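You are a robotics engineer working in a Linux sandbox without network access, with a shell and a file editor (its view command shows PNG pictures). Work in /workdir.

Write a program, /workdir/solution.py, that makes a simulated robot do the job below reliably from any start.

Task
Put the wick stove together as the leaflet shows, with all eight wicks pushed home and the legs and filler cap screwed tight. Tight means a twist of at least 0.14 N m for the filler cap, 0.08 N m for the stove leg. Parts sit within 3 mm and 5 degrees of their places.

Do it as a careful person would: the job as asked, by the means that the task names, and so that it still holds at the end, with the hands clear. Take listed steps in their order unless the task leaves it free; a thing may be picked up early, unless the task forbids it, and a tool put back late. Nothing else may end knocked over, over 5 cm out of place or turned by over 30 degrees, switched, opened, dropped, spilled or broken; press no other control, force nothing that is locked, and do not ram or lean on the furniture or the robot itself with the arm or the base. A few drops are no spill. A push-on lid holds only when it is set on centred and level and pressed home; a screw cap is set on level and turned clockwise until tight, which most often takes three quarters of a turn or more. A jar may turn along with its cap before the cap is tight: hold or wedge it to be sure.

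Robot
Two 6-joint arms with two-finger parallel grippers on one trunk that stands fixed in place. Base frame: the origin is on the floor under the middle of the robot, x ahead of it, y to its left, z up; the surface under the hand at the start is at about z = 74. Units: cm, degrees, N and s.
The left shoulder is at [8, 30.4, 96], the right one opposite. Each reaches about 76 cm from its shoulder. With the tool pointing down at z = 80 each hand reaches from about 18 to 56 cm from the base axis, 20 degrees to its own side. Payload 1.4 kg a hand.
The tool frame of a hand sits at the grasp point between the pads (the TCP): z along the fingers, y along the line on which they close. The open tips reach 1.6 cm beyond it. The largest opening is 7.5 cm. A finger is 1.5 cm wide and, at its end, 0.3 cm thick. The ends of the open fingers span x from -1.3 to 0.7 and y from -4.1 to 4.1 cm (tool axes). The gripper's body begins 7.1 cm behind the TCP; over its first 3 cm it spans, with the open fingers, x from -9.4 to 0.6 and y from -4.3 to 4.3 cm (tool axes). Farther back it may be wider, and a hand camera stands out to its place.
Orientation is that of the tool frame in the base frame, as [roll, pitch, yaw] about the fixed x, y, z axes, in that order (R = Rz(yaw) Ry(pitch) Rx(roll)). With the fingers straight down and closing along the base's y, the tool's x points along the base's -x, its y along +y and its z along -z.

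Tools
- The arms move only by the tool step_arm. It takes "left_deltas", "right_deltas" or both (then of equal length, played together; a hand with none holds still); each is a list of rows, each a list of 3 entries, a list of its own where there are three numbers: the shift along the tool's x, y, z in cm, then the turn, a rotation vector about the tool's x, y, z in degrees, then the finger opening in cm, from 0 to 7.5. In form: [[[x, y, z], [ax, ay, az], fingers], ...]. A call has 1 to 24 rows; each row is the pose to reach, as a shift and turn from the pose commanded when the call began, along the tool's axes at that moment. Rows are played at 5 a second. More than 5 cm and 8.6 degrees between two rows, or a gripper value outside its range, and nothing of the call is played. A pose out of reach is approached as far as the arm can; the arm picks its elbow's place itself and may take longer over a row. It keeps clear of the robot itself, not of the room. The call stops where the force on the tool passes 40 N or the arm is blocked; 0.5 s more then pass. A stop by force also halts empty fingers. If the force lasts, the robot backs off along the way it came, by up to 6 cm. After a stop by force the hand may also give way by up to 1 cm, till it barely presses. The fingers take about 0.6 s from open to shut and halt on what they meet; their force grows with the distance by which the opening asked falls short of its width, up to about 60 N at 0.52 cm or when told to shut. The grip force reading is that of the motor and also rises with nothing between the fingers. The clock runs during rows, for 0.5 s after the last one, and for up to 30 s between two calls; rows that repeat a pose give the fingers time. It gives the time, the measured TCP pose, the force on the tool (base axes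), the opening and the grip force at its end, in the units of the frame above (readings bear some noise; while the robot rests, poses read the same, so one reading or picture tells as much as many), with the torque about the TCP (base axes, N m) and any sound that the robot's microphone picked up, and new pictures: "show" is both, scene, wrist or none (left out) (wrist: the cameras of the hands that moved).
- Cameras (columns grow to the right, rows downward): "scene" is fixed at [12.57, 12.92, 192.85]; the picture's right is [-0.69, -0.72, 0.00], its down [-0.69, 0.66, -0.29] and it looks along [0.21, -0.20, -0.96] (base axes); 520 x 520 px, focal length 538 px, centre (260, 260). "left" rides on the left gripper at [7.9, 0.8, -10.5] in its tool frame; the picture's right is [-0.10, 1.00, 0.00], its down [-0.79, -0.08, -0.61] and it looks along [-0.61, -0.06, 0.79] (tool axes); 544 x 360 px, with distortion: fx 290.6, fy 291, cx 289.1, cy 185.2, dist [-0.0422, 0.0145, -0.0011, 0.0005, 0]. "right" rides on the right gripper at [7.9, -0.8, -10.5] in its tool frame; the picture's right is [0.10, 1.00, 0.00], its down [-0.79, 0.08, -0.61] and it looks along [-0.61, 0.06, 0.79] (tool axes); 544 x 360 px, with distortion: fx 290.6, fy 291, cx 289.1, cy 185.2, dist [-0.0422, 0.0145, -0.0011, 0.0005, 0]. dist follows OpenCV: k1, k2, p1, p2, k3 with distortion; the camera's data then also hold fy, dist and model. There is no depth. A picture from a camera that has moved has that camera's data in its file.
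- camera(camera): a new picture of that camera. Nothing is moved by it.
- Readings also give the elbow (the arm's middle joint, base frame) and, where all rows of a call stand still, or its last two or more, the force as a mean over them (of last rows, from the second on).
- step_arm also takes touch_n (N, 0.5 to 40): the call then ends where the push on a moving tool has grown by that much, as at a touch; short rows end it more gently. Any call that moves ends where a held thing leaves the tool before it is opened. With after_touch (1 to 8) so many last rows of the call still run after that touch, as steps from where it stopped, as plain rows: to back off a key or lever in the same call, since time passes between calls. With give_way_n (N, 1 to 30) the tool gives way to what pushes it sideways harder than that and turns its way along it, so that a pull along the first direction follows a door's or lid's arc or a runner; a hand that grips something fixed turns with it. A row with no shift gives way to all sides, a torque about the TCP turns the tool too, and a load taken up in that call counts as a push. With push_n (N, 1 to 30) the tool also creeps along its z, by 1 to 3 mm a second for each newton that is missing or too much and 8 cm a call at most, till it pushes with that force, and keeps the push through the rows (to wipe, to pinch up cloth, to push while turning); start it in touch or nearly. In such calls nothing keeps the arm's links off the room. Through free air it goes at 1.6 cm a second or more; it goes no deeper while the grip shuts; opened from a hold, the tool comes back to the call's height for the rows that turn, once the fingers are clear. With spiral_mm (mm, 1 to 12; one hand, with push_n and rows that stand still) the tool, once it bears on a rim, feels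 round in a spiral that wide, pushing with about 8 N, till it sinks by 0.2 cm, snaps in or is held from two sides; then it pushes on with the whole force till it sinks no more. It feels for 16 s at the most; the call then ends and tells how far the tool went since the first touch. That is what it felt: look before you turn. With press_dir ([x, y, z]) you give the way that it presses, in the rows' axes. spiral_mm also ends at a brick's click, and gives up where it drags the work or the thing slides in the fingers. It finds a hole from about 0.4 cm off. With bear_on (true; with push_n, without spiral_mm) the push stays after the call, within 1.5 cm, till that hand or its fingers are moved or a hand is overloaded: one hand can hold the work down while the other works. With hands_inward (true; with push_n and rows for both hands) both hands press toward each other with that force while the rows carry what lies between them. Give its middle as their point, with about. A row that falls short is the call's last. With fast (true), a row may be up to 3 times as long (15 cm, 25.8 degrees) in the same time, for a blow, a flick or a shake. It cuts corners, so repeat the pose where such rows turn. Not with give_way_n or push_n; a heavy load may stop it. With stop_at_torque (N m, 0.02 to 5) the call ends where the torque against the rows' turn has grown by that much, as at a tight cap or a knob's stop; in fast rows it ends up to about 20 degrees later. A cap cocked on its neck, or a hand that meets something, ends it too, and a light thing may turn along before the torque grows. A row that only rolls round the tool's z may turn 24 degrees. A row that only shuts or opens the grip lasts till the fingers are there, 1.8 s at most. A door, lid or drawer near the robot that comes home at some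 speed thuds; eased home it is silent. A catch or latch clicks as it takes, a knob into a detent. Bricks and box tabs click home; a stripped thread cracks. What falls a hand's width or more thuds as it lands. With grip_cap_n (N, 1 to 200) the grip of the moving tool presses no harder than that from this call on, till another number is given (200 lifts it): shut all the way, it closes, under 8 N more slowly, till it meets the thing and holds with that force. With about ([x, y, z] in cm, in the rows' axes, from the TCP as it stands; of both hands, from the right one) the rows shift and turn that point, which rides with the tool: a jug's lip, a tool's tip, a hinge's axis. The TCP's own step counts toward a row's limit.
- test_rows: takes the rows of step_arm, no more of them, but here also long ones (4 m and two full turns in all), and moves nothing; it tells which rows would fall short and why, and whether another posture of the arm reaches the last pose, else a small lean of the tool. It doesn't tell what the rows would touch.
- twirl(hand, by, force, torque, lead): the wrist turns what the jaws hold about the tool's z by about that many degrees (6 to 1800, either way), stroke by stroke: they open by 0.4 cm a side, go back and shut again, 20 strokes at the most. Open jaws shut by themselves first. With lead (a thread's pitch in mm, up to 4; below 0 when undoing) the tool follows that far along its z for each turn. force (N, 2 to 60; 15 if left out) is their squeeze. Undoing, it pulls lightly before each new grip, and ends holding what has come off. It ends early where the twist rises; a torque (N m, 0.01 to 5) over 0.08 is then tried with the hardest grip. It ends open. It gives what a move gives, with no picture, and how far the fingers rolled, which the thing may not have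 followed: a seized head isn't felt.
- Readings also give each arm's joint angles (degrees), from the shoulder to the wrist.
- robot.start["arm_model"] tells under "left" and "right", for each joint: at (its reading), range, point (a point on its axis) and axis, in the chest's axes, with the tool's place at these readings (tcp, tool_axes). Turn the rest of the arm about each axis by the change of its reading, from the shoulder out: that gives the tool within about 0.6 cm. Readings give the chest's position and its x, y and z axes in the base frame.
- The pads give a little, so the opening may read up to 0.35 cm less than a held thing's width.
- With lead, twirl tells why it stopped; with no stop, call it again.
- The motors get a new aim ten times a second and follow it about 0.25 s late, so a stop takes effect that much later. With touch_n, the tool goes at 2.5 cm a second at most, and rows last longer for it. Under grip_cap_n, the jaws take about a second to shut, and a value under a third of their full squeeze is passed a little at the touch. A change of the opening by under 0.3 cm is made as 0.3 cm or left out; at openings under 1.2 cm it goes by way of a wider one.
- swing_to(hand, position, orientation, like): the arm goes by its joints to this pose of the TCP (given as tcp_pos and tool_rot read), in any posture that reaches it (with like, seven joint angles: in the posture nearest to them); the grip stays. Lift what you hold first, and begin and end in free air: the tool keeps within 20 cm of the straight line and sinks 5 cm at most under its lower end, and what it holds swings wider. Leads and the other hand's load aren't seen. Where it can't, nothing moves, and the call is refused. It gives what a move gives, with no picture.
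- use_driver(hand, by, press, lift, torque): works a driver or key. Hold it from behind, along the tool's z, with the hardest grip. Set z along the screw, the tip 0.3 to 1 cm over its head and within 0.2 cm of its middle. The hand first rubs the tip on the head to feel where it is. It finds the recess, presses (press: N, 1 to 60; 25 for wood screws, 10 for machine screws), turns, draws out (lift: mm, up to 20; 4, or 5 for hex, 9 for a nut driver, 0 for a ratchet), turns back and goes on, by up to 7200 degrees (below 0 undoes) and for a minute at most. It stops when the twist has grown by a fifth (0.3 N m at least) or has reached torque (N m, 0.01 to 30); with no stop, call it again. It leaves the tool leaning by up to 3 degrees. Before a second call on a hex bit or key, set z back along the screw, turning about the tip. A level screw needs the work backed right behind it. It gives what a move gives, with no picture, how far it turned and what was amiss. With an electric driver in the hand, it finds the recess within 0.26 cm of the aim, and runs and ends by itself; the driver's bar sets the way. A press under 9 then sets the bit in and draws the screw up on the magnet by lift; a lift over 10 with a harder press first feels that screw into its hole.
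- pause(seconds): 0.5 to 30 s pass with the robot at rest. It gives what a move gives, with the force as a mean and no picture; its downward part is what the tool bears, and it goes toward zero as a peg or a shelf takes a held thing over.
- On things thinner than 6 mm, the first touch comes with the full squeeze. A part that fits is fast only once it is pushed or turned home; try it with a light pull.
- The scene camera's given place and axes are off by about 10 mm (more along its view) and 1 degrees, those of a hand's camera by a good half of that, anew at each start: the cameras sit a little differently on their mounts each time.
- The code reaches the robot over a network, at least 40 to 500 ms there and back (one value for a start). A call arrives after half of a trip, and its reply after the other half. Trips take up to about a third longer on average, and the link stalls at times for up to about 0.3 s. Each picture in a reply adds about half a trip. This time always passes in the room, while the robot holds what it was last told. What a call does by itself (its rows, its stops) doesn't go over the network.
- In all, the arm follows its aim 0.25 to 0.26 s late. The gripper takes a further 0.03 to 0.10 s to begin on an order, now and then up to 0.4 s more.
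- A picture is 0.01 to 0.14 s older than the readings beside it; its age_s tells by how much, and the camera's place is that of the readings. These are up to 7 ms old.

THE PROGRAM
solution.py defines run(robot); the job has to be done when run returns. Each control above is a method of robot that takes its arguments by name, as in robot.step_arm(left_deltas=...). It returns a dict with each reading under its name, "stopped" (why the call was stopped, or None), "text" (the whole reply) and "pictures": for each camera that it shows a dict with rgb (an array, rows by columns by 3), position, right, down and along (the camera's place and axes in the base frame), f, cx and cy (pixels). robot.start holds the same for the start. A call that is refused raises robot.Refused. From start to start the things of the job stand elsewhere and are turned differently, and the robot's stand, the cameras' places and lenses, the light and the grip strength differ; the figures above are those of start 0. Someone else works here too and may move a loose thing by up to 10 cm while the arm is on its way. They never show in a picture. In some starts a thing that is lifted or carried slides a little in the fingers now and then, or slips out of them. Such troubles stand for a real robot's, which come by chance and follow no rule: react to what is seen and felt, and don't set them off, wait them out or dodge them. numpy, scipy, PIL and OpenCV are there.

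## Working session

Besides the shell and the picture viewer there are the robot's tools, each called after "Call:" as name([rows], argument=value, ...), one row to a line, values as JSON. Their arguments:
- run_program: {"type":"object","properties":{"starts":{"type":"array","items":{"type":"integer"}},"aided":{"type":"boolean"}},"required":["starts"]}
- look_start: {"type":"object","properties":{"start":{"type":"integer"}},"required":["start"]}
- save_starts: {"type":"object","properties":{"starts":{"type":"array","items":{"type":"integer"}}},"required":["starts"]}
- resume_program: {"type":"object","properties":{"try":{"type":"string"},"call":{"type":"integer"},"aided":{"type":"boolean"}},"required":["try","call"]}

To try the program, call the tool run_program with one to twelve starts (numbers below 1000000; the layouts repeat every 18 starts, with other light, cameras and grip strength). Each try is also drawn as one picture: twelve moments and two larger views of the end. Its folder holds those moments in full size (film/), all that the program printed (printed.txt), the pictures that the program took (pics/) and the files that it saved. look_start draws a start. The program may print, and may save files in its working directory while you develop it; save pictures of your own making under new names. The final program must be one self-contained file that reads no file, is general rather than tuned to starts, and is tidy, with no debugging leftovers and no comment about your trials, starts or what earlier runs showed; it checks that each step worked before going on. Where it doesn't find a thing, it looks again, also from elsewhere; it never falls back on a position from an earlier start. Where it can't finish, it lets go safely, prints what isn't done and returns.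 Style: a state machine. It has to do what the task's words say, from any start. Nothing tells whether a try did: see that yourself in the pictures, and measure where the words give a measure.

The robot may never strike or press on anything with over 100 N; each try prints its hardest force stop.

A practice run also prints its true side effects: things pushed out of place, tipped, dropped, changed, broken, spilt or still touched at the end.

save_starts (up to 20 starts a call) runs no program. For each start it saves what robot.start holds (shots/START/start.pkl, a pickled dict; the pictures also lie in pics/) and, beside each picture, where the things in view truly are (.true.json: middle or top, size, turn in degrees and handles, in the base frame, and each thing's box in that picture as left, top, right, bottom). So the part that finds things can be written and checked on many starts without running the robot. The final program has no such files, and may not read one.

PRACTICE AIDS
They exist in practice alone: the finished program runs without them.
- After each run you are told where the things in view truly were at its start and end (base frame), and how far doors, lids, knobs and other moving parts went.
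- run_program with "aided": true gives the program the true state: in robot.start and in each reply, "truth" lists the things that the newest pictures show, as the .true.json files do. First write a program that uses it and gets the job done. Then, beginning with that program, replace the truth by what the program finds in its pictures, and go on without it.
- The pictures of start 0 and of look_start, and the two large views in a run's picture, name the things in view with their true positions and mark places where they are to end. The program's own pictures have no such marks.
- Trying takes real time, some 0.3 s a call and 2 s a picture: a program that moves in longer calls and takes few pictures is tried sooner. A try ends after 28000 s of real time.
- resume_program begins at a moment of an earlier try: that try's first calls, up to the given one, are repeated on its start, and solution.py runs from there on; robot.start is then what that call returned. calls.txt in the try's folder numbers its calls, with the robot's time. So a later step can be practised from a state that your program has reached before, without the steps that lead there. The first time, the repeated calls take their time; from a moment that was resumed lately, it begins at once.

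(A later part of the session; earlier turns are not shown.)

```bash
cd /workdir && cat src/25_parts.py src/35_room.py
```

```text
# ---------------------------------------------------------------------------------------------
# The gripper and the parts. A part's frame lies in the middle of its foot, z up.
# ---------------------------------------------------------------------------------------------

# Cross-sections of a finger: front (x, z), back (x, z), and its inner and outer face's y.
FINGER_SECTIONS = [((0.53, 1.63), (-0.77, 1.46), 0.0, 0.28), ((0.54, -1.05), (-3.1, -1.14), 0.09, 0.75),
                   ((0.54, -4.92), (-5.77, -4.13), 0.33, 2.36), ((0.54, -6.0), (-8.2, -5.9), 0.42, 2.43)]
FINGER_SHAPES = {
    side: Shape(0.2).loft([[(xf, side * inner, zf), (xf, side * outer, zf),
                            (xb, side * (inner + 0.1), zb), (xb, side * inner, zb)]
                           for (xf, zf), (xb, zb), inner, outer in FINGER_SECTIONS], FINGER)
    for side in (-1, 1)}
WIDEST = 7.5
PALM = Shape().box((-9.4, -7, -14), (0.9, 7, -5.6), FINGER)


def gripper_bodies(tool, opening):
    fingers = [Body(shape, tool @ pose((0, side * opening / 2, 0))) for side, shape in FINGER_SHAPES.items()]
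    return fingers + [Body(PALM, tool)]


TUBES = [polar(3.36, 22.5 + 45 * k, 10.0) for k in range(8)]
STUDS = [polar(8.6, 120 * k, 6.8) for k in range(3)]
NECK = np.array([-7.92, 0.0, 6.67])
TANK_TOP = 5.62
SLOTS = [pose(polar(8.41, 60 + 120 * k), rot_z(60 + 120 * k)) for k in range(3)]


def plain_tank_shape():
    shape = Shape(0.35).turned([(10.07, 0.54), (9.92, 5.26), (9.35, TANK_TOP), (0, TANK_TOP)], GREEN)
    return shape.turned([(5.28, TANK_TOP), (5.28, 6.25), (5.05, 6.4), (3.95, 6.4), (3.95, 7.5),
                         (2.3, 7.5), (2.3, 8.41), (0, 8.41)], STEEL)


def tank_shape():
    shape = plain_tank_shape()
    for x, y, z in TUBES:
        shape.turned([(0.57, 7.5), (0.57, z), (0.37, z)], BRASS, (x, y))
        shape.turned([(0.37, z), (0, z)], HOLE, (x, y))
    shape.turned([(1.05, TANK_TOP), (1.05, NECK[2]), (0.78, NECK[2])], BRASS, NECK)
    shape.turned([(0.78, NECK[2]), (0, NECK[2])], HOLE, NECK)
    for x, y, z in STUDS:
        shape.turned([(0.32, TANK_TOP), (0.32, z), (0, z)], STEEL, (x, y))
    return shape


def sleeve_shape(radius, height):
    shape = Shape().turned([(radius - 0.1, 0), (radius - 0.1, height)], MESH, creased=False)
    shape.creases = shape.circle(radius - 0.05, 0)
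    return shape.bead(radius, height)


def leg_shape():
    shape = Shape().turned([(0.65, 0), (0.65, 10.5), (0.73, 10.5), (0.73, 13)], STEEL)
    return shape.turned([(0.73, 13), (0.2, 13)], LIP).turned([(0.2, 13), (0.2, 13.9), (0, 13.9)], BORE)


def plain_ring_shape():
    return Shape(0.4).turned([(6.03, 0), (10.4, 0), (10.4, 0.33), (6.33, 0.33), (6.33, 1.6),
                              (6.03, 1.6), (6.03, 0)], IRON)


def ring_shape():
    shape = plain_ring_shape()
    for stud, slot in zip(STUDS, SLOTS):
        shape.turned([(0.35, 0.34), (0, 0.34)], BORE, stud)
        shape.box((-1.85, -0.76, 0.33), (1.82, 0.76, 1.19), IRON, slot)
        shape.face(apply(slot, [(1.56 * x, 0.49 * y, 1.2) for x, y in ((-1, -1), (1, -1), (1, 1), (-1, 1))]), HOLE)
    return shape


def rest_shape():
    half = [(1.5, 1.48), (2.2, 2.45), (2.2, 3.03)]
    profile = half + [(-x, z) for x, z in half[::-1]] + [(-1.5, 0), (1.5, 0)]
    return Shape(0.25).loft([[(x, y, z) for x, z in profile] for y in (-0.42, 0.42)], CAST)


class Solid:
    """Upright tubes (x, y, inner radius, outer radius, foot, top) and boxes (low, high)."""

    def __init__(self, tubes=(), boxes=()):
        self.tubes = np.array(tubes, float).reshape(-1, 6)
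        self.boxes = np.array(boxes, float).reshape(-1, 2, 3)
        corners = [(np.hypot(x, y) + outer, 0, z) for x, y, _, outer, *ends in self.tubes for z in ends]
        self.extent = norm(np.array(corners + list(np.abs(self.boxes).max(1)))).max()

    def distance(self, P):
        beyond = []
        for x, y, inner, outer, foot, top in self.tubes:
            r = np.hypot(P[:, 0] - x, P[:, 1] - y)
            wall = np.maximum(r - outer, inner - r) if inner else r - outer
            beyond.append(np.stack([wall, np.maximum(foot - P[:, 2], P[:, 2] - top)], 1))
        beyond += [np.maximum(low - P, P - high) for low, high in self.boxes]
        return np.min([norm(np.maximum(d, 0)) + np.minimum(d.max(1), 0) for d in beyond], 0)

    def surface(self):
        """Points all over the outside."""
        points = []
        for x, y, _, outer, foot, top in self.tubes:
            angles = np.linspace(0, 360, int(np.clip(4 * outer, 4, 30)), endpoint=False)
            points += [polar(outer, a, z) + (x, y, 0) for a in angles
                       for z in np.linspace(foot, top, 2 + int((top - foot) / 2.5))]
        for low, high in self.boxes:
            points += list(itertools.product(*zip(low, high)))
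        return np.array(points)


class Grip:
    """A way to hold a part: the tool's pose in the part's frame, and how wide the part is there."""

    def __init__(self, point, depth, yaw, pitch, width, room=1.6, cost=0.0):
        """The fingers' middle passes through the point, and their tips end a depth below it."""
        R = tool_rotation(yaw, pitch)
        lowest = max(-(R @ corner)[2] for corner in ((0.53, 0, 1.63), (-0.77, 0, 1.46)))
        spot = min((lowest - depth) / cosd(pitch), 1.1)
        pad = np.array([-0.1 - 0.25 * (1.1 - spot), 0, spot])
        place = np.asarray(point, float) - R @ pad
        place[2] = point[2] - depth + lowest
        self.T, self.width, self.pitch = pose(place, R), width, pitch
        self.opening = min(WIDEST, width + room)
        self.cost = cost + abs(pitch - 10) / 10


class Kind:
    """What is known of a sort of part beforehand."""

    def __init__(self, name, shape, solid, grips=(), turns=15):
        self.name, self.shape, self.solid, self.grips = name, shape, solid, grips
        self.turns = [pose(R=rot_z(a)) for a in range(0, 360, turns)]
        self.round = turns <= 15
        self.hull = solid.surface()
        self.height = self.hull[:, 2].max()
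        self.radius = norm(self.hull[:, :2]).max()


class Thing(Body):
    """Something on the table."""

    def __init__(self, kind, T):
        super().__init__(kind.shape, T)
        self.kind, self.fitted, self.lost = kind, False, False

    @property
    def middle(self):
        return apply(self.T, self.kind.height / 2 * UP)


def rod(radius, height, inner=0.0):
    return Solid(tubes=[(0, 0, inner, radius, 0, height)])


def grips_across(z, depth, width, room=1.6):
    return [Grip((0, 0, z), depth, 0, pitch, width, room) for pitch in PITCHES]


def grips_on_wall(radius, z, depth, width, room, places=(90,)):
    return [Grip(polar(radius, place, z), depth, place + way, pitch, width, room)
            for place in places for way in (-90, 90) for pitch in PITCHES]


def block(name, low, high, material=None):
    return Kind(name, material and Shape(0.5).box(low, high, material), Solid(boxes=[(low, high)]), turns=360)


def leaflet_kind(half=21.0, length=33.0, lean=22.0):
    back, top = length * sind(lean), length * cosd(lean)
    shape = Shape(1.0).face([(0, -half, 0), (0, half, 0), (back, half, top), (back, -half, top)], PAPER)
    steps = [((back * k / 6, -half, 0), (2 * back, half, top * (k + 1) / 6)) for k in range(6)]
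    return Kind("leaflet", shape, Solid(boxes=steps), turns=360)


PITCHES = range(0, 61, 10)
LEAFLET = leaflet_kind()
WICK_BOARD = block("board of the wicks", (-16.5, -14.5, 0), (16.5, 14.5, 1), WOOD)
RING_BOARD = block("board of the ring", (-16.5, -13, 0), (16.5, 13, 1), WOOD)
RACK = block("rack", (-1.05, -14, 0), (1.05, 14, 3.5), WOOD)
UNSEEN = Kind("things not yet seen", None, Solid(boxes=[((-28, -70, 0), (22, 70, 15)), ((15, -30, 0), (35, 30, 31))]))
TANK = Kind("tank", tank_shape(), Solid(
    [(0, 0, 0, 10, 0, TANK_TOP), (0, 0, 0, 5.3, 5, 6.4), (0, 0, 0, 3.95, 6, 10), (*NECK[:2], 0, 1.05, 5, 6.7)]
    + [(x, y, 0, 0.32, 5, z) for x, y, z in STUDS]), turns=360)
CAP = Kind("filler cap", Shape(0.2).turned([(1.45, 0), (1.47, 1.38), (1.1, 1.59), (0, 1.6)], BRASS), rod(1.5, 1.6),
           grips_across(0.85, 0.5, 3.0))
WICK = Kind("wick", Shape().turned([(0, 0), (0.28, 0), (0.4, 0.3), (0.4, 10.2), (0.3, 10.4), (0, 10.4)], COTTON),
            rod(0.4, 10.4), grips_across(9.9, 0.4, 0.8, 1.4))
NARROW = Kind("narrow sleeve", sleeve_shape(2.62, 7.0), rod(2.65, 7.0), grips_across(6.0, 1.0, 5.2))
SPREADER = Kind("flame spreader", Shape(0.2).turned(
    [(2.3, 0), (2.3, 0.62), (2.9, 0.62), (2.9, 0.82), (0.65, 0.82), (0.65, 2.6), (0, 2.6)], BRASS),
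    Solid([(0, 0, 0, 2.9, 0, 0.85), (0, 0, 0, 0.65, 0, 2.6)]), grips_across(1.85, 0.7, 1.3))
WIDE = Kind("wide sleeve", sleeve_shape(4.35, 9.8), rod(4.35, 9.8, 4.15), grips_on_wall(4.25, 8.8, 0.9, 0.2, 1.3))
CASING = Kind("casing", Shape(0.4).turned([(5.5, 0), (5.5, 12.5)], RED, inner=INSIDE),
              rod(5.6, 12.5, 5.4), grips_on_wall(5.5, 11.5, 0.8, 0.2, 1.3))
LEG = Kind("leg", leg_shape(), Solid([(0, 0, 0, 0.73, 0, 13), (0, 0, 0, 0.2, 13, 13.9)]),
           grips_across(12.0, 1.0, 1.45, 1.2))
RING = Kind("top ring", ring_shape(), Solid([(0, 0, 6.03, 10.4, 0, 0.35), (0, 0, 6.03, 6.33, 0, 1.6)]),
            grips_on_wall(8.2, 0.25, 0.6, 4.37, 1.4, (-25, 0, 25)), turns=120)
REST = Kind("pan rest", rest_shape(), Solid(boxes=[((-1.5, -0.43, 0), (1.5, 0.43, 2)),
                                                   ((-2.2, -0.43, 1.9), (2.2, 0.43, 3.03))]),
            grips_across(2.2, 0.8, 0.85)
            + [Grip((0, 0, 2.72), 0.6, 90, pitch, 4.4, cost=1.5) for pitch in PITCHES], turns=180)

COUNTS = {CASING: 1, WIDE: 1, NARROW: 1, SPREADER: 1, WICK: 8, LEG: 3, RING: 1, CAP: 1, REST: 3}
RACK_ON_BOARD = pose((-14.0, 0.25, 1.0))
RACK_HOLES = [pose((0, 3.5 * (3.5 - k), 0)) for k in range(8)]


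def lying(height, middle):
    """The posture of a part on its side, with its axis at a height and its middle over the place."""
    return pose(height * UP, rot_x(90)) @ pose(-middle * UP)


SKETCHES = {
    TANK: [Sketch(plain_tank_shape(), (-6.5, 3.5, TANK_TOP), GREEN, least=0.15)],
    LEAFLET: [Sketch(LEAFLET.shape, (2, 0, 5), None, range(-12, 13, 2), least=0.1)],
    WICK_BOARD: [Sketch(WICK_BOARD.shape, (0, 0, 1), None, (-2, 0, 2), least=0.15)],
    RING_BOARD: [Sketch(RING_BOARD.shape, (0, 0, 1), None, (-2, 0, 2), least=0.15)],
    CASING: [Sketch(Shape(0.4).turned([(5.5, 0), (5.5, 12.5)], RED), (0, 0, 7), RED, least=0.2)],
    WIDE: [Sketch(WIDE.shape, (0, 0, 7), least=0.27)],
    NARROW: [Sketch(NARROW.shape, (0, 0, 5), least=0.35)],
    SPREADER: [Sketch(SPREADER.shape, (0, 0, 1), BRASS)],
    WICK: [Sketch(Shape().turned([(0.4, 3.8), (0.4, 10.3), (0, 10.4)], COTTON, creased=False), (0, 0, 9), COTTON)],
    LEG: [Sketch(Shape(0.2).turned([(0.73, 12.3), (0.73, 13), (0, 13)], COTTON), (0, 0, 13), COTTON)],
    RING: [Sketch(plain_ring_shape(), (-8.3, 0, 0.3), IRON, posture=pose(1.2 * UP))],
    CAP: [Sketch(CAP.shape, (0, 0, 1), BRASS, least=0.25)],
    REST: [Sketch(REST.shape, (0, 0, 3.03), LIT, range(0, 180, 15), least=0.4),
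           Sketch(REST.shape, (0, 0.42, 1.7), LIT, range(0, 360, 20), lying(0.43, 1.7), least=0.4)]}
# ---------------------------------------------------------------------------------------------
# Keeping clear of things
# ---------------------------------------------------------------------------------------------


def beads(a, b, radius, count, last_radius=None):
    """A row of balls (x, y, z, radius)."""
    return np.linspace([*a, radius], [*b, radius if last_radius is None else last_radius], count)


def finger_balls():
    """Balls that fill the finger on the side of +y, with its pad at y = 0."""
    balls = []
    for z, back, thick in [(1.45, -0.75, 0.3), (1.0, -1.2, 0.38), (0.4, -1.75, 0.5), (-0.3, -2.35, 0.62),
                           (-1.1, -3.1, 0.75), (-2.1, -4.0, 1.15), (-3.3, -5.1, 1.65), (-4.9, -7.6, 2.3)]:
        r = thick / 2
        balls.append(beads((0.55 - r, r, z), (back + r, r, z), r, int(min(5, (0.55 - back) / thick))))
    return np.vstack(balls)


FINGER_BALLS = finger_balls()
PALM_BALLS = np.vstack(
    [beads((x, -3.8, -7.6), (x, 3.8, -7.6), 1.7, 5) for x in (-0.6, -3.1, -5.6, -8.0)]
    + [beads((-4.4, 0, -10), (-4.4, 0, -16.6), 3.5, 4, 4.0), beads((0, 0, -12), (7, 0, -11.6), 1.0, 5),
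       beads((8.5, -0.7, -11.3), (8.5, 0.7, -11.3), 2.0, 2)])


def arm_balls(side, tool, opening):
    """Balls that fill the fingers, the hand and the forearm, in that order."""
    finger = FINGER_BALLS + (0, opening / 2, 0, 0)
    balls = np.vstack([finger, finger * (1, -1, 1, 1), PALM_BALLS])
    balls[:, :3] = apply(tool, balls[:, :3])
    q = backward(side, tool)[0]
    _, elbow, knuckle, wrist = arm_points(side, q)
    motor = wrist + 6.5 * rot_z(MIRROR[side] * q[0]) @ rot_y(q[1] + q[2] + q[3] - 180)[:, 0]
    return np.vstack([balls, beads(wrist, motor, 4.0, 3), beads(knuckle, elbow, 4.8, 7)])


class Room:
    """All that stands on the table, as far as it is known, and the two hands."""

    def __init__(self, hands):
        self.hands, self.things = hands, []

    def other(self, hand):
        return next(h for h in self.hands if h is not hand)

    def standing(self, without=()):
        held = [h.load for h in self.hands]
        return [t for t in self.things if t not in held and t not in without]

    def distance(self, points, things, limit=5.0):
        """From each of the points to the nearest of the things or the table, up to a limit."""
        least = np.minimum(points[:, 2] - TABLE, limit)
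        for thing in things:
            near = np.flatnonzero(norm(points - thing.place) < thing.kind.solid.extent + limit)
            if len(near):
                distances = thing.kind.solid.distance(apply(inverse(thing.T), points[near]))
                least[near] = np.minimum(least[near], distances)
        return least

    def clearance(self, hand, tools, opening, without=(), load=None, other_arm=True):
        """The least gap round an arm at the tool poses; load holds points carried by the tool.

        The hand and forearm need a wider berth than the fingers, so their gaps count for less.
        """
        balls = np.stack([arm_balls(hand.side, T, opening) for T in tools])
        balls[:, 2 * len(FINGER_BALLS):, 3] += 0.6
        if load is not None:
            carried = np.stack([np.c_[apply(T, load), np.zeros(len(load))] for T in tools])
            balls = np.concatenate([carried, balls], 1)
        points, radii = balls[..., :3].reshape(-1, 3), balls[..., 3].ravel()
        least = (self.distance(points, self.standing(without), 9.0) - radii).min()
        least = min(least, *(trunk_gap(T) for T in tools))
        if other_arm:
            other = self.other(hand)
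            least = min(least, arms_apart(balls, arm_balls(other.side, other.tool, other.opening)) - 2.0)
        return least

    def route(self, hand, goal, berth=1.5):
        """Tool poses that lead through free air to the goal, or None."""
        load = None if hand.load is None else apply(hand.hold, hand.load.kind.hull)
        opening = max(hand.opening, hand.asked)
        ends = [hand.tool, goal]
        tight = [self.clearance(hand, [T], opening, load=load) for T in ends]

        def free(path):
            for T in path[::2]:
                need = min([berth] + [c - 0.15 + 0.2 * gap(T, E)[0] for c, E in zip(tight, ends)])
                if self.clearance(hand, [T], opening, load=load) < need:
                    return False
            return True

        for vias in self.detours(hand, *ends):
            stops = [hand.joints_for(T) for T in [ends[0], *vias, goal]]
            if all(leeway > 1 for _, leeway in stops[1:-1]):
                path = [hand.pose_for(q) for (a, _), (b, _) in zip(stops, stops[1:])
                        for q in np.linspace(a, b, 2 + int(np.abs((b - a) * (1, 1, 1, 0.6, 0.4, 0.3)).max()))]
                if free(path):
                    return path[:-1] + [goal]
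        return None

    @staticmethod
    def detours(hand, start, goal):
        """Ways round, from the plainest on: each a list of poses to pass through."""
        def lifted(T, height, inward):
            for extra in range(0, 20, 3):
                back = polar(-inward - extra, bearing(hand.side, T[:3, 3]), max(0, height - T[2, 3]))
                if backward(hand.side, shifted(T, back))[1] > 6:
                    break
            return shifted(T, back)

        yield []
        lowest, highest = sorted([start[2, 3], goal[2, 3]])
        for inward in (0, 8):
            for height in np.arange(lowest + 3, max(highest, 108) + 4, 4):
                yield [lifted(start, height, inward), lifted(goal, height, inward)]
        chance = np.random.default_rng(0)
        for _ in range(40):
            yield [shifted(T, chance.uniform((-12, -12, 0), (6, 12, 18))) for T in (start, goal)]

    def travel(self, hand, goal, within=0.3):
        path = self.route(hand, goal)
        if path is None:
            raise Trouble(f"the {hand.side} hand has no free way")
        hand.glide(path, 3.0 if hand.load else 4.0, within)


def arms_apart(A, B):
    A, B = A.reshape(-1, 4), B.reshape(-1, 4)
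    A, B = A[A[:, 3] > 0.3], B[B[:, 3] > 0.3]
    return (cdist(A[:, :3], B[:, :3]) - A[:, 3:] - B[:, 3]).min()
```

```bash
cd /workdir && cat src/40_looking.py
```

```text
# ---------------------------------------------------------------------------------------------
# Finding and measuring things
# ---------------------------------------------------------------------------------------------

NEARLY_SHUT = 1.3
FLAT = 0.01  # the spread of what a level surface settles


def strain(hand, T):
    """How awkward a tool pose is for an arm; infinite where it is out of reach."""
    q, leeway = hand.joints_for(T)
    if leeway < 3:
        return np.inf
    return max(0, 15 - leeway) / 4 + (q[5] / 60) ** 2 + ((q[4] - 90) / 35) ** 2


def view_pose(hand, point, distance, yaw, pitch, aside=24.0):
    """The tool pose from which the camera sees the point in front of the fingertips."""
    R = tool_rotation(yaw, pitch)
    return pose(point - R @ (hand.mount[:3, 3] + distance * np.array([-sind(aside), 0, cosd(aside)])), R)


def facing(T):
    """The direction, in plan, in which a tool looks."""
    return heading(T[:3, 2] - T[:3, 0])


def levelled(T):
    return pose((T[0, 3], T[1, 3], TABLE), rot_z(heading(T[:3, 0])))


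class Looker(Room):
    """The room, with the means to find out what is in it."""

    def __init__(self, link):
        super().__init__([Hand(link, "left"), Hand(link, "right")])
        self.tank, self.boards, self.blanks = None, [], []
        self.chance = np.random.default_rng(0)

    def loose(self, kind):
        return [t for t in self.things if t.kind is kind and not t.fitted]

    def missing(self, kind):
        return COUNTS[kind] - sum(t.kind is kind for t in self.things)

    def nearest_hand(self, point):
        return min(self.hands, key=lambda hand: norm(arm_root(hand.side) - point))

    def level(self, points):
        """The height of the table or the board under each of the points."""
        inside = np.reshape(points, (-1, 3)) * (1, 1, 0) + (0, 0, TABLE + 0.5)
        on_board = np.zeros(len(inside), bool)
        for board in self.boards:
            on_board |= board.kind.solid.distance(apply(inverse(board.T), inside)) < 0
        return np.where(on_board, BOARD, TABLE).reshape(np.shape(points)[:-1])

    def ground(self, middle, before, behind, aside):
        """A grid of places on the table and the boards."""
        front = min([board.place[0] - 22 for board in self.boards], default=0)
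        places = grid((max(front, middle[0] - before), middle[1] - aside), (middle[0] + behind, middle[1] + aside))
        places[..., 2] = self.level(places)
        return places

    def hulls(self):
        return [apply(t.T, t.kind.hull) for t in self.things if t.shape and t.kind not in (RACK, WICK_BOARD, RING_BOARD)]

    def scenery(self, hand, without=()):
        """What may hide something from a hand's camera."""
        other = self.other(hand)
        things = [t for t in self.things if t.shape and t not in without]
        return things + gripper_bodies(other.tool, other.opening)

    # Where to look from

    def park(self, hand):
        side = -MIRROR[hand.side]
        goal = pose((22, side * 52, 103), tool_rotation(side * 45, 10))
        if gap(hand.tool, goal)[0] > 3:
            self.travel(hand, goal, 1.0)

    def hidden(self, hand, T, points, without=()):
        """The share of the points that a hand's camera would not see from the tool pose."""
        eye = apply(T, hand.mount[:3, 3])
        bodies = self.scenery(hand, without) + gripper_bodies(T, WIDEST)
        return np.mean(cast_all(bodies, eye, unit(points - eye))[0] < norm(points - eye) - 0.8)

    def viewpoints(self, hand, points, without, distance, slant, cost):
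        """Free tool poses from which the points are in sight, best first."""
        middle, options = points.mean(0), []
        for far, yaw, pitch in itertools.product((0, 4, 9, 15), range(-90, 91, 18), range(0, 61, 10)):
            T = view_pose(hand, middle, distance + far, bearing(hand.side, middle) + yaw, pitch)
            price = strain(hand, T) + far / 4 + ((pitch + 24 - slant) / 15) ** 2
            if price < np.inf:
                options.append((price + cost(T), len(options), T, False))
        heapq.heapify(options)
        while options and options[0][0] < np.inf:
            price, index, T, checked = heapq.heappop(options)
            if checked:
                yield T
            elif self.clearance(hand, [T], WIDEST) > 2.0:
                heapq.heappush(options, (price + 15 * self.hidden(hand, T, points, without), index, T, True))

    def go_to_any(self, hand, poses, tries=6):
        for T in itertools.islice(poses, tries):
            path = self.route(hand, T)
            if path is not None:
                return hand.glide(path, within=0.8)
        raise Trouble(f"the {hand.side} hand finds no place to look from")

    def sweep(self, hand, places, count):
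        """Takes pictures, each from where most is in sight of the places seen least so far."""
        self.park(self.other(hand))
        hand.grip(NEARLY_SHUT)
        stride = max(1, min(places.shape[:2]) // 14)
        points = np.vstack([places[::stride, ::stride] + z * UP for z in (1, 9)])
        model, hulls, views = hand.shot(), self.hulls(), []
        model.beside_fingers()
        for target in self.chance.choice(points.reshape(-1, 3), 900):
            distance, turn, pitch = self.chance.uniform((24, -100, -15), (50, 100, 35))
            T = view_pose(hand, target, distance, bearing(hand.side, target) + turn, pitch)
            if len(views) < 200 and strain(hand, T) < 4 and self.clearance(hand, [T], NEARLY_SHUT) > 2.5:
                view = model.from_pose(T @ hand.mount)
                views.append((T, view.sight(points, view.uncovered(hulls))))
        chosen, seen, shots = [], 0.0, []
        while views and len(chosen) < count:
            T, sight = max(views, key=lambda view: (view[1] * np.exp(-1.2 * seen)).sum())
            views = [view for view in views if gap(view[0] @ hand.mount, T @ hand.mount)[0] > 8]
            chosen.append(T)
            seen = seen + sight
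        while chosen:
            T = chosen.pop(int(np.argmin([np.dot(gap(hand.tool, T), (1, 0.4)) for T in chosen])))
            path = self.route(hand, T)
            if path is not None:
                hand.glide(path, within=0.8)
                shots.append(hand.shot())
        return shots

    # What the pictures show

    def spot(self, kind, shots, places, count=1):
        """Adds up to so many things of a kind that the shots show at the places."""
        sketches = [(sketch, T) for sketch in SKETCHES[kind] for T in sketch.postures]
        scores = np.vstack([s.evidence(shots, places, self.hulls()) - s.least for s in SKETCHES[kind]])
        best, found = scores.max(0), []
        for other, place in self.blanks:
            best[(norm(places - place) < 2) & (other is kind)] = 0
        while len(found) < count and best.max() > 0:
            index = np.unravel_index(best.argmax(), best.shape)
            sketch, posture = sketches[scores[:, index[0], index[1]].argmax()]
            thing = Thing(kind, shifted(posture, places[index]))
            best[norm((places - places[index])[..., :2]) < 2.4] = 0
            rivals = [t for t in self.things if t.kind in COUNTS or t is self.tank]
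            if kind not in COUNTS or self.distance(thing.middle[None] + UP, rivals)[0] > 0.3:
                self.measure(thing, sketch, shots)
                self.things.append(thing)
                found.append(thing)
        return found

    def freedom(self, thing, shift, turn):
        """How far a thing may be from its believed pose, by the way in which it rests."""
        foot = apply(thing.T, thing.kind.hull)
        foot = foot[foot[:, 2] < foot[:, 2].min() + 0.7]
        rim = thing.middle + (foot - thing.middle) * (1 + 0.5 / thing.kind.radius)
        leaning = thing.kind in COUNTS and thing.kind is not RING and np.ptp(self.level(rim)) > 0
        rise, lean = (0.5, turn) if leaning or 3 < tilt(thing.T) < 80 else (0.15, 0.3)
        return np.array([shift, shift, rise, lean, lean, FLAT if thing.kind.round and tilt(thing.T) < 45 else turn])

    def measure(self, thing, sketch, shots):
        """Fits a thing that was just spotted to the shots that show it best."""
        marks, hulls = apply(thing.T, thing.kind.hull)[None], self.hulls()
        shots = sorted(shots, key=lambda shot: -shot.sight(marks, shot.uncovered(hulls)).mean())
        shots = shots[:3 if thing.kind in COUNTS else 6]
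        others = [t for t in self.things if t.shape]
        if thing.kind in (TANK, RING):
            body = Body(sketch.shape, thing.T)
            match(shots, [body], [0.7, 0.7, 0.5, 2, 2, FLAT], others=others, jump=8)
            trials = [Body(thing.shape, body.T @ pose(R=rot_z(a))) for a in range(0, 360 // len(thing.kind.turns), 10)]
            marks = [fit(shots[:1], [trial], [0.3, 0.3, 0.3, 1, 1, 6], others, reaches=(6, 4, 2)) for trial in trials]
            thing.T = trials[int(np.argmax([mark.agreement for mark in marks]))].T
        return match(shots, [thing], self.freedom(thing, 0.6, 8), 0.7, 3, pose(thing.middle), others=others, jump=6)

    def search(self, kind, middle):
        """Looks for a missing thing: round the middle, then all over the table."""
        hand = self.nearest_hand(middle)
        wide = self.ground(self.tank.place, 30, 28, 62)
        halves = {h: np.array_split(wide, 2, 1)[h.side == "left"] for h in self.hands}
        for hand, places, views in ((hand, self.ground(middle, 13, 13, 13), 3), (hand, halves[hand], 6),
                                    (self.other(hand), halves[self.other(hand)], 6)):
            if self.spot(kind, self.sweep(hand, places, views), places, self.missing(kind)):
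                return
        raise Trouble(f"no {kind.name} is to be found")

    # The first survey

    def find_tank(self):
        middle = np.array([46.0, 8.0, TABLE])
        self.things = [Thing(UNSEEN, pose(middle - (7, 0, 0)))]
        for hand, aside in itertools.product(self.hands, (20, 35)):
            for shot in self.sweep(hand, self.ground(middle, 14, 16, aside), 2):
                for tank in self.spot(TANK, [shot], self.ground(middle, 22, 24, aside + 10)):
                    if match([shot], [tank], [1, 1, 1, 3, 3, 3], frame=pose(tank.middle), jump=10).good(0.65, 100):
                        tank.T, tank.fitted = levelled(about(shot.eye, turn_onto(tank.T[:3, 2], UP)) @ tank.T), True
                        self.tank, self.things = tank, [tank, Thing(UNSEEN, pose(tank.place))]
                        return
                    self.things.remove(tank)
        raise Trouble("no tank is to be found")

    def circle_tank(self, hand):
        """Pictures of the tank from several sides."""
        self.park(self.other(hand))
        hand.asked, points, shots = WIDEST, apply(self.tank.T, TUBES + STUDS), []
        for turn, slant, distance in ((-45, 35, 24), (-30, 60, 24), (0, 35, 28), (30, 60, 24), (45, 35, 24)):
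            yaw = bearing(hand.side, self.tank.place) - MIRROR[hand.side] * turn
            self.go_to_any(hand, self.viewpoints(hand, points, [self.tank], distance, slant,
                                                 lambda T: (wrap(facing(T) - yaw) / 15) ** 2))
            shots.append(hand.shot())
        return shots

    def measure_arms(self, shots):
        """Calibrates both arms on the shots that show the tank."""
        sightings = []
        for shot in map(reposed, shots):
            body = Body(TANK.shape, self.tank.T)
            if shot.shows(shot.project(self.tank.middle), 20) and match(
                    [shot], [body], [1, 1, 1, 3, 3, 3], 0.75, 6, raised(body.T, 8), jump=60,
                    reaches=(8, 5, 3.5, 2.5, 2, 2)).good(0.68, 150):
                sightings.append((*shot.taken[:2], inverse(shot.T) @ body.T))
        if any(sum(hand is seer for seer, _, _ in sightings) < 3 for hand in self.hands):
            raise Trouble("the tank is not seen well enough to calibrate the arms")
        self.tank.T = calibrate(self.hands, sightings, self.tank.T)

    def survey(self):
        """Finds the tank, calibrates the arms, and finds all that stands on the table."""
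        self.boards, shots = [], []
        self.find_tank()
        for hand in self.hands:
            shots += self.circle_tank(hand)
            if not hand.find_mount(shots[-5:]):
                raise Trouble(f"the {hand.side} camera does not show its fingers")
            shots += self.sweep(hand, self.ground(self.tank.place - (0, 24 * MIRROR[hand.side], 0), 22, 20, 28), 6)
        self.measure_arms(shots)
        self.take_stock([reposed(shot) for shot in shots])

    def take_stock(self, shots):
        centre, unseen = self.tank.place, self.things.pop()
        for kind, x, y in ((RING_BOARD, 0, 27), (WICK_BOARD, 0, -29), (LEAFLET, 21, 0)):
            found = self.spot(kind, shots, grid(centre + (x - 12, y - 12, 0), centre + (x + 12, y + 12, 0)))
            if not found:
                self.things.append(unseen)
                raise Trouble(f"the {kind.name} is not to be found")
            found[0].T = levelled(found[0].T)
            self.boards += found * (kind is not LEAFLET)
        rack = Thing(RACK, self.boards[1].T @ RACK_ON_BOARD)
        self.things += [rack] + [Thing(WICK, rack.T @ hole) for hole in RACK_HOLES]
        places = self.ground(centre, 30, 26, 56)
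        for attempt in range(3):
            for kind in filter(self.missing, COUNTS):
                self.spot(kind, shots, places, self.missing(kind))
            if attempt == 2 or not any(self.missing(kind) for kind in COUNTS if kind is not REST):
                return
            self.things.append(unseen)
            for hand, half in zip(self.hands, np.array_split(places, 2, 1)[::-1]):
                shots += self.sweep(hand, half, 3)
            self.things.remove(unseen)

    # The stove as a landmark

    def anchored(self, hand, loose=1.0):
        """A picture whose camera pose is set right by the stove, and whether enough of that showed."""
        shot = hand.shot()
        stove = [t for t in self.things if t.fitted]
        bodies = [Body(t.shape, t.T) for t in stove]
        spread = loose * np.array([0.4, 0.4, 0.4, 0.6, 0.6, 0.8])
        outcome = match([shot], bodies, spread, 0.66, 3, raised(self.tank.T, 9), others=self.scenery(hand, stove),
                        jump=int(10 * loose))
        if outcome.good(0.5, 40):
            shot.T = inverse(outcome.motion) @ shot.T
        return shot, outcome.good(0.5, 40)
```

```bash
cd /workdir && cat dev/old_50.py dev/x0.py dev/x3.py dev/hooks.py dev/build.py
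```

```text
# ---------------------------------------------------------------------------------------------
# Looking closely, picking up and steering
# ---------------------------------------------------------------------------------------------


def strain(hand, T):
    """How awkward a tool pose is for an arm; infinite where it is out of reach."""
    q, leeway = hand.joints_for(T)
    if leeway < 3:
        return np.inf
    return max(0, 15 - leeway) / 4 + (q[5] / 60) ** 2 + ((q[4] - 90) / 35) ** 2


def view_pose(hand, point, distance, yaw, pitch, aside=24.0):
    """The tool pose from which the camera sees the point in front of the fingertips."""
    R = tool_rotation(yaw, pitch)
    return pose(point - R @ (hand.mount[:3, 3] + distance * np.array([-sind(aside), 0, cosd(aside)])), R)


class Plan:
    """Which hand takes a thing how, and the thing's poses (of all alike) at both ends."""

    def __init__(self, hand, grip, start, goal):
        self.hand, self.grip, self.start, self.goal = hand, grip, start, goal


class Worker(Room):
    """The room, with the skills that all steps share."""

    def __init__(self, link):
        super().__init__([Hand(link, "left"), Hand(link, "right")])
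        self.link, self.tank = link, None

    # Looking

    def scenery(self, hand, without=()):
        """What may hide something from a hand's camera."""
        other = self.other(hand)
        things = [t for t in self.things if t.shape and t not in without]
        return things + gripper_bodies(other.tool, other.opening)

    def hidden(self, hand, T, points, without=()):
        """The share of the points that a hand's camera would not see from the tool pose."""
        eye = apply(T, hand.mount[:3, 3])
        bodies = self.scenery(hand, without) + gripper_bodies(T, WIDEST)
        return np.mean(cast_all(bodies, eye, unit(points - eye))[0] < norm(points - eye) - 0.8)

    def viewpoints(self, hand, points, without, distance=22.0, slant=45.0, cost=None):
        """Free tool poses from which the points are in sight, best first."""
        middle, options = points.mean(0), []
        for far, yaw, pitch in itertools.product((0, 4, 9, 15), range(-90, 91, 18), range(0, 61, 10)):
            T = view_pose(hand, middle, distance + far, bearing(hand.side, middle) + yaw, pitch)
            price = strain(hand, T) + far / 4 + ((pitch + 24 - slant) / 15) ** 2
            if price < np.inf:
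                options.append((price + (cost(T) if cost else 0), len(options), T, False))
        heapq.heapify(options)
        while options and options[0][0] < np.inf:
            price, index, T, checked = heapq.heappop(options)
            if checked:
                yield T
            elif self.clearance(hand, [T], WIDEST) > 2.0:
                heapq.heappush(options, (price + 15 * self.hidden(hand, T, points, without), index, T, True))

    def go_to_any(self, hand, poses, tries=6):
        for T in itertools.islice(poses, tries):
            path = self.route(hand, T)
            if path is not None:
                return hand.glide(path, within=0.8)
        raise Trouble(f"the {hand.side} hand finds no place to look from")

    def anchored(self, hand, loose=1.0):
        """A picture whose camera pose is set right by the stove, where enough of it shows."""
        shot = hand.shot()
        stove = [t for t in self.things if t.fitted]
        bodies = [Body(t.shape, t.T) for t in stove]
        spread = loose * np.array([0.4, 0.4, 0.4, 0.6, 0.6, 0.8])
        outcome = match([shot], bodies, spread, 0.66, 3, raised(self.tank.T, 9), others=self.scenery(hand, stove),
                        jump=int(10 * loose))
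        if outcome.good(0.5, 40):
            shot.T = inverse(outcome.motion) @ shot.T
        return shot

    def refit(self, thing, shots, hand, spread, jump=8):
        return match(shots, [thing], spread, 0.75, 4, pose(thing.middle), others=self.scenery(hand, [thing]),
                     jump=jump)

    # Planning

    def plan(self, thing, goals, lift=3.0, drop=3.0, sweep=0.0):
        """The handiest way to take the thing to one of the goals, or None.

        It must come up by lift, go down by drop, and there swing round by sweep degrees.
        """
        options = []
        for hand, grip in itertools.product(self.hands, thing.kind.grips):
            ends = [[T @ turn for T in poses for turn in thing.kind.turns] for poses in ([thing.T], goals)]
            ranked = [sorted(((strain(hand, T @ grip.T), k) for k, T in enumerate(end))) for end in ends]
            ranked = [[(price, end[k]) for price, k in r if price < np.inf] for r, end in zip(ranked, ends)]
            if all(ranked):
                options.append((grip.cost + ranked[0][0][0] + ranked[1][0][0], hand, grip, ranked))
        best, lowest = None, np.inf
        for bound, hand, grip, (starts, places) in sorted(options, key=lambda option: option[0]):
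            if bound >= lowest:
                break
            first = self.best_end(hand, thing, grip, starts, lift, 0.0)
            last = first and self.best_end(hand, thing, grip, places, drop, sweep)
            if last and grip.cost + first[0] + last[0] < lowest:
                best, lowest = Plan(hand, grip, first[1], last[1]), grip.cost + first[0] + last[0]
        return best

    def best_end(self, hand, thing, grip, ranked, rise, sweep):
        best = None
        for price, T in ranked:
            if best and price >= best[0]:
                break
            tools = [raised(T @ grip.T, h) for h in (0, rise / 2, rise)]
            tools += [T @ pose(R=rot_z(a * sweep)) @ grip.T for a in (-0.5, -0.25, 0.25, 0.5) if sweep]
            price = max(strain(hand, tool) for tool in tools)
            if price < np.inf:
                room = self.clearance(hand, tools, grip.opening, [thing], other_arm=False)
                price += 4 * max(0, 1.0 - room) if room > 0.1 else np.inf
            if price < (best[0] if best else np.inf):
                best = price, T
        return best

    # Moving things

    def make_way(self, hand, tools):
        """Parks the other hand unless it is well clear of this one at the tool poses."""
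        other = self.other(hand)
        balls = np.stack([arm_balls(hand.side, T, WIDEST) for T in tools])
        if arms_apart(balls, arm_balls(other.side, other.tool, other.opening)) < 4:
            self.park(other)

    def park(self, hand):
        side = -MIRROR[hand.side]
        self.travel(hand, pose((22, side * 52, 103), tool_rotation(side * 45, 10)), 1.0)

    def pick(self, thing, plan, lift=3.0):
        """Takes the thing, looking at it once more from just above."""
        hand, grip = plan.hand, plan.grip
        thing.T = plan.start
        above = thing.kind.height - (grip.T[2, 3] - 1.7) + 1.2 if tilt(thing.T) < 45 else 3.0
        self.make_way(hand, [thing.T @ grip.T, raised(thing.T @ grip.T, above)])
        hand.asked = grip.opening
        self.travel(hand, raised(thing.T @ grip.T, above))
        if not self.refit(thing, [hand.shot()], hand, [0.6, 0.6, 0.15, 0.3, 0.3, 0.01 if thing.kind.round else 2], 20).good():
            raise Trouble(f"the {thing.kind.name} is not where it was")
        hand.glide([raised(thing.T @ grip.T, above), thing.T @ grip.T], 1.0, 0.15)
        width = hand.grip(0)
        if not max(0.05, grip.width - 0.45) < width < grip.width + 0.45:
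            raise Trouble(f"the fingers missed the {thing.kind.name}")
        hand.load, hand.hold, hand.held_width = thing, inverse(hand.tool) @ thing.T, width
        hand.hold[1, 3] = inverse(grip.T)[1, 3]
        hand.glide([raised(hand.tool, lift)], 1.5, 1.0)

    def watch(self, hand, points, tools):
        """Sets the other hand to see the points from the side while this one works at the poses."""
        watcher, middle = self.other(hand), points.mean(0)
        balls = np.stack([arm_balls(hand.side, T, hand.opening + 2) for T in tools])
        eye = apply(tools[0], hand.mount[:3, 3])

        def cost(T):
            room = arms_apart(balls, arm_balls(watcher.side, T, WIDEST))
            crossing = abs(sind(heading(middle - apply(T, watcher.mount[:3, 3])) - heading(middle - eye)))
            return 6 * (1 - crossing) + max(0, 7 - room) if room > 4 else np.inf

        watcher.asked = WIDEST
        distance = 20 + 0.7 * np.ptp(points, axis=0).max()
        self.go_to_any(watcher, self.viewpoints(watcher, points, [hand.load], distance, 55, cost))
        return watcher

    def sight_load(self, hand, watcher, loose=1.0):
        """Sees where the held thing is, in relation to the stove."""
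        thing = hand.load
        shots = [self.anchored(h) for h in (hand, watcher) if h]
        tool = shots[0].T @ inverse(hand.mount)
        body = Body(thing.shape, tool @ hand.hold)
        others = [t for t in self.things if t.shape and t is not thing] + gripper_bodies(tool, hand.opening)
        spread = loose * np.array([0.25, 0.25, 0.25, 1.5, 1.5, 0.01 if thing.kind.round else 1.5])
        outcome = match(shots, [body], spread, 0.7, 3, pose(tool[:3, 3]), others=others, jump=int(8 * loose))
        if not outcome.good(0.4):
            raise Trouble(f"the {thing.kind.name} is not seen in the fingers")
        hand.hold = inverse(tool) @ body.T
        thing.T = hand.tool @ hand.hold
        return body.T

    def steer(self, hand, watcher, goal, within=0.25):
        """Brings the held thing to the goal by eye. Gives the tool's pose for that."""
        for _ in range(3):
            seen = self.sight_load(hand, watcher)
            if hand.load.kind.round:
                goal = pose(goal[:3, 3], turn_onto(seen[:3, 2], goal[:3, 2]) @ seen[:3, :3])
            tool = goal @ inverse(seen) @ hand.tool
            done = norm((goal - seen)[:2, 3]) < within and gap(goal, seen)[1] < 1.5
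            if done:
                break
            hand.glide([tool], 1.0, 0.15)
        hand.settle(tool, 0.15)
        return tool

    def let_go(self, hand, opening, rise):
        here, hand.load = hand.tool, None
        hand.follow([here])
        hand.grip(opening)
        hand.follow([raised(here, rise)], 1.5)
# aided set-up for start 0
def box_thing(name, low, high):
    low, high = np.array(low, float), np.array(high, float)
    c = (low + high) / 2
    k = Kind(name, None, Solid(boxes=[(low - c, high - c)]), turns=360)
    globals()['K_' + name] = k
    return Thing(k, pose(c))
FURN = [Thing(RACK, pose((25.5, -25.95, 75))), box_thing('rboard', (22.5, -42, 74), (52, -11, 75)),
        box_thing('lboard', (21, 15.5, 74), (55, 42, 75)), box_thing('leaflet', (60, -20, 74), (72, 24, 103))]
def setup0(link):
    w = Worker(link)
    w.tank = Thing(TANK, pose((42.3, 2.2, 74), rot_z(-2))); w.tank.fitted = True
    w.things = [w.tank] + FURN
    add = lambda kind, p, yaw=0: w.things.append(Thing(kind, pose(p, rot_z(yaw))))
    for k in range(8): add(WICK, (25.5, -13.7 - 3.5 * k, 75))
    add(NARROW, (23.5, -0.7, 74)); add(SPREADER, (34.5, -24, 75)); add(WIDE, (46.6, -20.2, 75)); add(CASING, (53.5, -41.6, 74.7))
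    add(RING, (43, 27.7, 76.2), -3); add(REST, (21, -20.2, 74), -42); add(REST, (21.3, -38.6, 74), -71); add(REST, (31.1, -45.3, 74), -103)
    for y in (26.2, 32, 37.7): add(LEG, (25.5, y, 75))
    add(CAP, (22, 47.3, 74))
    return w
def of(w, kind): return [t for t in w.things if t.kind is kind and not t.fitted]
def measure_arms(self):
    sightings = []
    for hand in self.hands:
        looks = []
        self.park(self.other(hand))
        points = apply(self.tank.T, [*TUBES, *STUDS])
        for turn, slant, distance in ((0, 35, 28), (-45, 35, 24), (-30, 60, 24), (30, 60, 24), (45, 35, 24)):
            yaw = bearing(hand.side, self.tank.place) + turn
            self.go_to_any(hand, self.viewpoints(hand, points, [self.tank], distance, slant,
                           lambda T: (wrap(heading(-T[:3, 0] + T[:3, 2]) - yaw) / 15) ** 2))
            looks.append((hand.read, hand.shot()))
        hand.find_mount([shot for _, shot in looks])
        for read, shot in looks:
            tool = true_pose(hand.side, read, hand.errors)
            shot = shot.from_pose(tool @ hand.mount, gripper_bodies(tool, WIDEST))
            body = Body(TANK.shape, self.tank.T)
            if match([shot], [body], [1, 1, 1, 3, 3, 3], 0.75, 6, raised(body.T, 8), jump=40, reaches=(8, 5, 3.5, 2.5, 2, 2)).good(0.68):
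                sightings.append((hand, read, inverse(shot.T) @ body.T))
    self.tank.T = calibrate(self.hands, sightings, self.tank.T)
    note('tank', self.tank.T[:3, 3], heading(self.tank.T[:3, 0]), [h.errors for h in self.hands])
    for t in self.things[1:]: t.T = self.tank.T @ inverse(pose((42.3, 2.2, 74), rot_z(-2))) @ t.T
    for hand, read, seen in sightings[:0]:
        off = inverse(raised(self.tank.T, 8)) @ true_pose(hand.side, read, hand.errors) @ hand.mount @ seen
        note('  resid', hand.side, apply(off, 8 * UP), to_rotvec(off))
def tr(link, name, near=None):
    L = truth(link, name)
    if near is not None: L = sorted(L, key=lambda t: norm(np.array(t['centre'][:2]) - near[:2]))[:1]
    note('      truth', [(t['centre'], t['yaw'], t['tilt'], t['foot_top_z']) for t in L])
def down(hand): return (hand.aim[:3, :3].T @ -UP).tolist()


def bring(w, thing, goals, hover, lift=3.0, drop=3.0, sweep=0.0, high=0):
    t = time.time(); plan = w.plan(thing, goals, lift, drop, sweep); note('PLAN', thing.kind.name, round(time.time() - t, 1), plan.hand.side, plan.grip.pitch)
    w.pick(thing, plan, lift); hand = plan.hand
    above = raised(plan.goal, hover) @ inverse(hand.hold)
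    points = np.vstack([apply(raised(plan.goal, hover), thing.kind.hull[::3]), apply(w.tank.T, TUBES)])
    watcher = w.watch(hand, points, [above, raised(above, 4 + high), raised(above, -hover)])
    w.travel(hand, raised(above, 0.4 + high))
    if high: hand.glide([above], 1.0)
    return plan, hand, watcher, w.steer(hand, watcher, raised(plan.goal, hover))
def screw(w, hand, width, torque, name, half=60, most=14):
    axis = hand.load.place.copy(); hand.load.fitted = True; hand.load = None
    T0 = hand.tool
    turn = lambda a: about(axis, rot_z(a)) @ T0
    arc = lambda a, b: [turn(x) for x in np.linspace(a, b, 16)[1:]]
    hand.follow([raised(T, -0.3) for T in arc(0, -half)])
    hand.follow([turn(-half)]); total = half
    for stroke in range(most):
        hand.grip(width + 1.2); hand.follow(arc(-half, half), turn=24, fast=True); hand.grip(0)
        stopped = hand.follow(arc(half, -half), stop_at_torque=torque, **(dict(fast=True, turn=18) if total + 2 * half < 900 else {})); total += 2 * half
        if stopped: break
    here = hand.tool
    hand.follow([about(axis, rot_z(-a)) @ here for a in range(2, 21, 2)], turn=2.2, stop_at_torque=2 * torque); note('   further', gap(here, hand.tool))
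    if name == 'filler cap':
        for k in range(3): hand.follow([about(axis, rot_z(-8)) @ hand.pose_for(backward(hand.side, hand.aim)[0])], turn=2.2); note(DEV['last']['text'][-120:].replace('\n', ' '))
    tr(w.link, 'stove tank')
    w.let_go(hand, width + 1.2, 3.5)
def retank(w, hand):
    T = hand.tool; shot = w.anchored(hand, 2); move = T @ hand.mount @ inverse(shot.T); note('retank', (move @ w.tank.T)[:3, 3] - w.tank.place, to_rotvec(move))
    new = move @ w.tank.T; new = pose((*new[:2, 3], 74), rot_z(heading(new[:3, 0]))); move = new @ inverse(w.tank.T)
    for t in w.things:
        if t.fitted: t.T = move @ t.T
# survey only
def survey_data(robot):
    link = Link(robot); w = Looker(link)
    try: w.survey()
    finally:
        for t in w.things: note('THING', t.kind.name, t.middle, round(tilt(t.T)), round(heading(t.T[:3, 0])))
    checkpoint(w, 'surveyed'); pickle.dump(robot.start['truth'], open('truth.pkl', 'wb'))
run = dev_run(survey_data)


# ======================= development hooks =======================
import os, io, pickle, time, sys, traceback
np.set_printoptions(precision=2, suppress=True, linewidth=220)
DEV = dict(n=0, log=None, fits=[], t0=time.time(), calls=[], last=None, pics=0)
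def note(*a):
    DEV['log'].write(' '.join(str(x) for x in a) + '\n'); DEV['log'].flush()
_call = Link.call
def _logged(self, control, **k):
    DEV['n'] += 1
    r = _call(self, control, **k)
    side = [s for s in ('left', 'right') if s + '_deltas' in k or k.get('hand') == s]
    if control != 'camera':
        opts = {a: (np.round(b, 2).tolist() if not isinstance(b, (str, bool)) else b) for a, b in k.items() if 'deltas' not in a}
        s = side[0] if side else 'left'
        extra = {a[-25:]: b for a, b in r.items() if not a.startswith(('left', 'right', 'chest')) and a not in ('stopped', 'text', 'clock', 'pictures', 'truth', 'arm_model')}
        rows = k.get(s + '_deltas')
        J = lambda v, d: ','.join(f'{x:.{d}f}' for x in v)
        note(f"#{DEV['n']} t{r['clock']:.0f} {s[0]}", f"{len(rows)}x {norm(np.array(rows[-1][0])):.1f}cm {norm(np.array(rows[-1][1])):.0f}d" if rows else control, *[f'{a[:6]}={b}' for a, b in opts.items() if a not in ('press_dir', 'hand')], '>', J(r[s + '_tcp_pos'], 2), 'F', J(r[s + '_force'], 0), 'Mz', r[s + '_moment'][2], 'o', r[s + '_opening'], ('STOP ' + r['stopped']) if r['stopped'] else '', extra or '')
    else:
        r['pictures'][k['camera']]['call'] = (DEV['n'], k['camera'], DEV['pics']); DEV['pics'] += 1
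    DEV['last'] = r
    return r
Link.call = _logged
_shot_init = Shot.__init__
def _init(self, picture, *a, **k):
    _shot_init(self, picture, *a, **k); self.call = picture.get('call', (0, 'x', -1)); self.dir = os.getcwd()
Shot.__init__ = _init
def _shapes():
    d = {('kind', k.name): k.shape for k in globals().values() if isinstance(k, Kind) and k.shape}
    d.update({('finger', s): f for s, f in FINGER_SHAPES.items()}); d['palm', 0] = PALM
    d.update({('sketch', k.name + str(i)): x.shape for k, L in SKETCHES.items() for i, x in enumerate(L) if x.shape is not k.shape})
    return d
_match = match
def match(shots, bodies, spread, *a, **k):
    names = {id(v): n for n, v in _shapes().items()}
    pack = lambda B: [(names.get(id(b.shape)), b.T.copy()) for b in B]
    before = pack(bodies); t = time.time()
    out = _match(shots, bodies, spread, *a, **k)
    name = (before[0][0] or ('', '?'))[1]
    c = apply(before[0][1], [0, 0, 0])
    note(f"   fit{len(DEV['fits'])} {name} {[s.call[0] for s in shots]} a={out.agreement:.2f} n={out.points} d={','.join('%.2f' % x for x in apply(out.motion, c) - c)} r={','.join('%.1f' % x for x in to_rotvec(out.motion))}")
    DEV['fits'].append(dict(shots=[(s.call, s.T.copy(), [(names[id(f)], T) for f, T in s.fingers]) for s in shots], before=before, after=pack(bodies), spread=spread, a=a, k={**k, 'others': pack(k.get('others', ()))}, agreement=out.agreement))
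    return out
_evidence = Sketch.evidence
def _ev(self, shots, places, hulls):
    t = time.time(); E = _evidence(self, shots, places, hulls); best = E.max(0); out = []
    for k in range(4):
        i = np.unravel_index(best.argmax(), best.shape); out.append(f'{best[i]:.2f}@{places[i][0]:.0f},{places[i][1]:.0f}'); best[norm((places - places[i])[..., :2]) < 3] = 0
    note('   EV', [k.name for k, L in SKETCHES.items() if self in L][0], len(shots), *out, '%.1fs' % (time.time() - t)); return E
Sketch.evidence = _ev
class _P(pickle.Pickler):
    def persistent_id(self, o):
        if isinstance(o, Kind): return ('kind', o.name)
        if isinstance(o, Link): return ('link',)
        if isinstance(o, Shape): return ('shape', [n for n, v in _shapes().items() if v is o][0])
        if isinstance(o, type) and globals().get(o.__name__) is o: return ('class', o.__name__)
    def reducer_override(self, o):
        if globals().get(type(o).__name__) is type(o): return object.__new__, (type(o),), o.__dict__
        return NotImplemented
def checkpoint(obj, label=''):
    os.makedirs('cp', exist_ok=True)
    with open(f"cp/{DEV['n']}.pkl", 'wb') as f: _P(f).dump(obj)
    note(f"== checkpoint {DEV['n']} {label} real {time.time() - DEV['t0']:.0f}s")
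def restore(path, link):
    class U(pickle.Unpickler):
        def persistent_load(self, p):
            if p[0] == 'kind': return [k for k in globals().values() if isinstance(k, Kind) and k.name == p[1]][0]
            if p[0] == 'shape': return _shapes()[p[1]]
            return link if p[0] == 'link' else globals()[p[1]]
    DEV['n'] = int(os.path.basename(path)[:-4])
    return U(open(path, 'rb')).load()
def truth(link, name): return [t for t in link.state.get('truth', []) if t['name'] == name]
def dev_run(body):
    def run(robot):
        DEV['log'] = open('log.txt', 'w')
        try: body(robot)
        except Exception:
            note(traceback.format_exc()); print(traceback.format_exc()[-150:])
        finally:
            pickle.dump((DEV['fits'], DEV['pics']), open('fits.pkl', 'wb')); note('real %.0f s' % (time.time() - DEV['t0']))
    return run
import sys,glob
# build.py [extra files...] : src/*.py (+ dev/hooks.py + extras) -> solution.py ; KEY=VALUE args are appended
src='\n\n'.join(open(f).read().strip('\n')+'\n' for f in sorted(glob.glob('/workdir/src/*.py')))
files=[a for a in sys.argv[1:] if '=' not in a]
if files: src+=open('/workdir/dev/hooks.py').read()+''.join('\n'+a+'\n' for a in sys.argv[1:] if '=' in a)+''.join('\n'+open('/workdir/dev/'+f).read() for f in files)
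compile(src,'solution.py','exec'); open('/workdir/solution.py','w').write(src); print(len(src.splitlines()),'lines')
```

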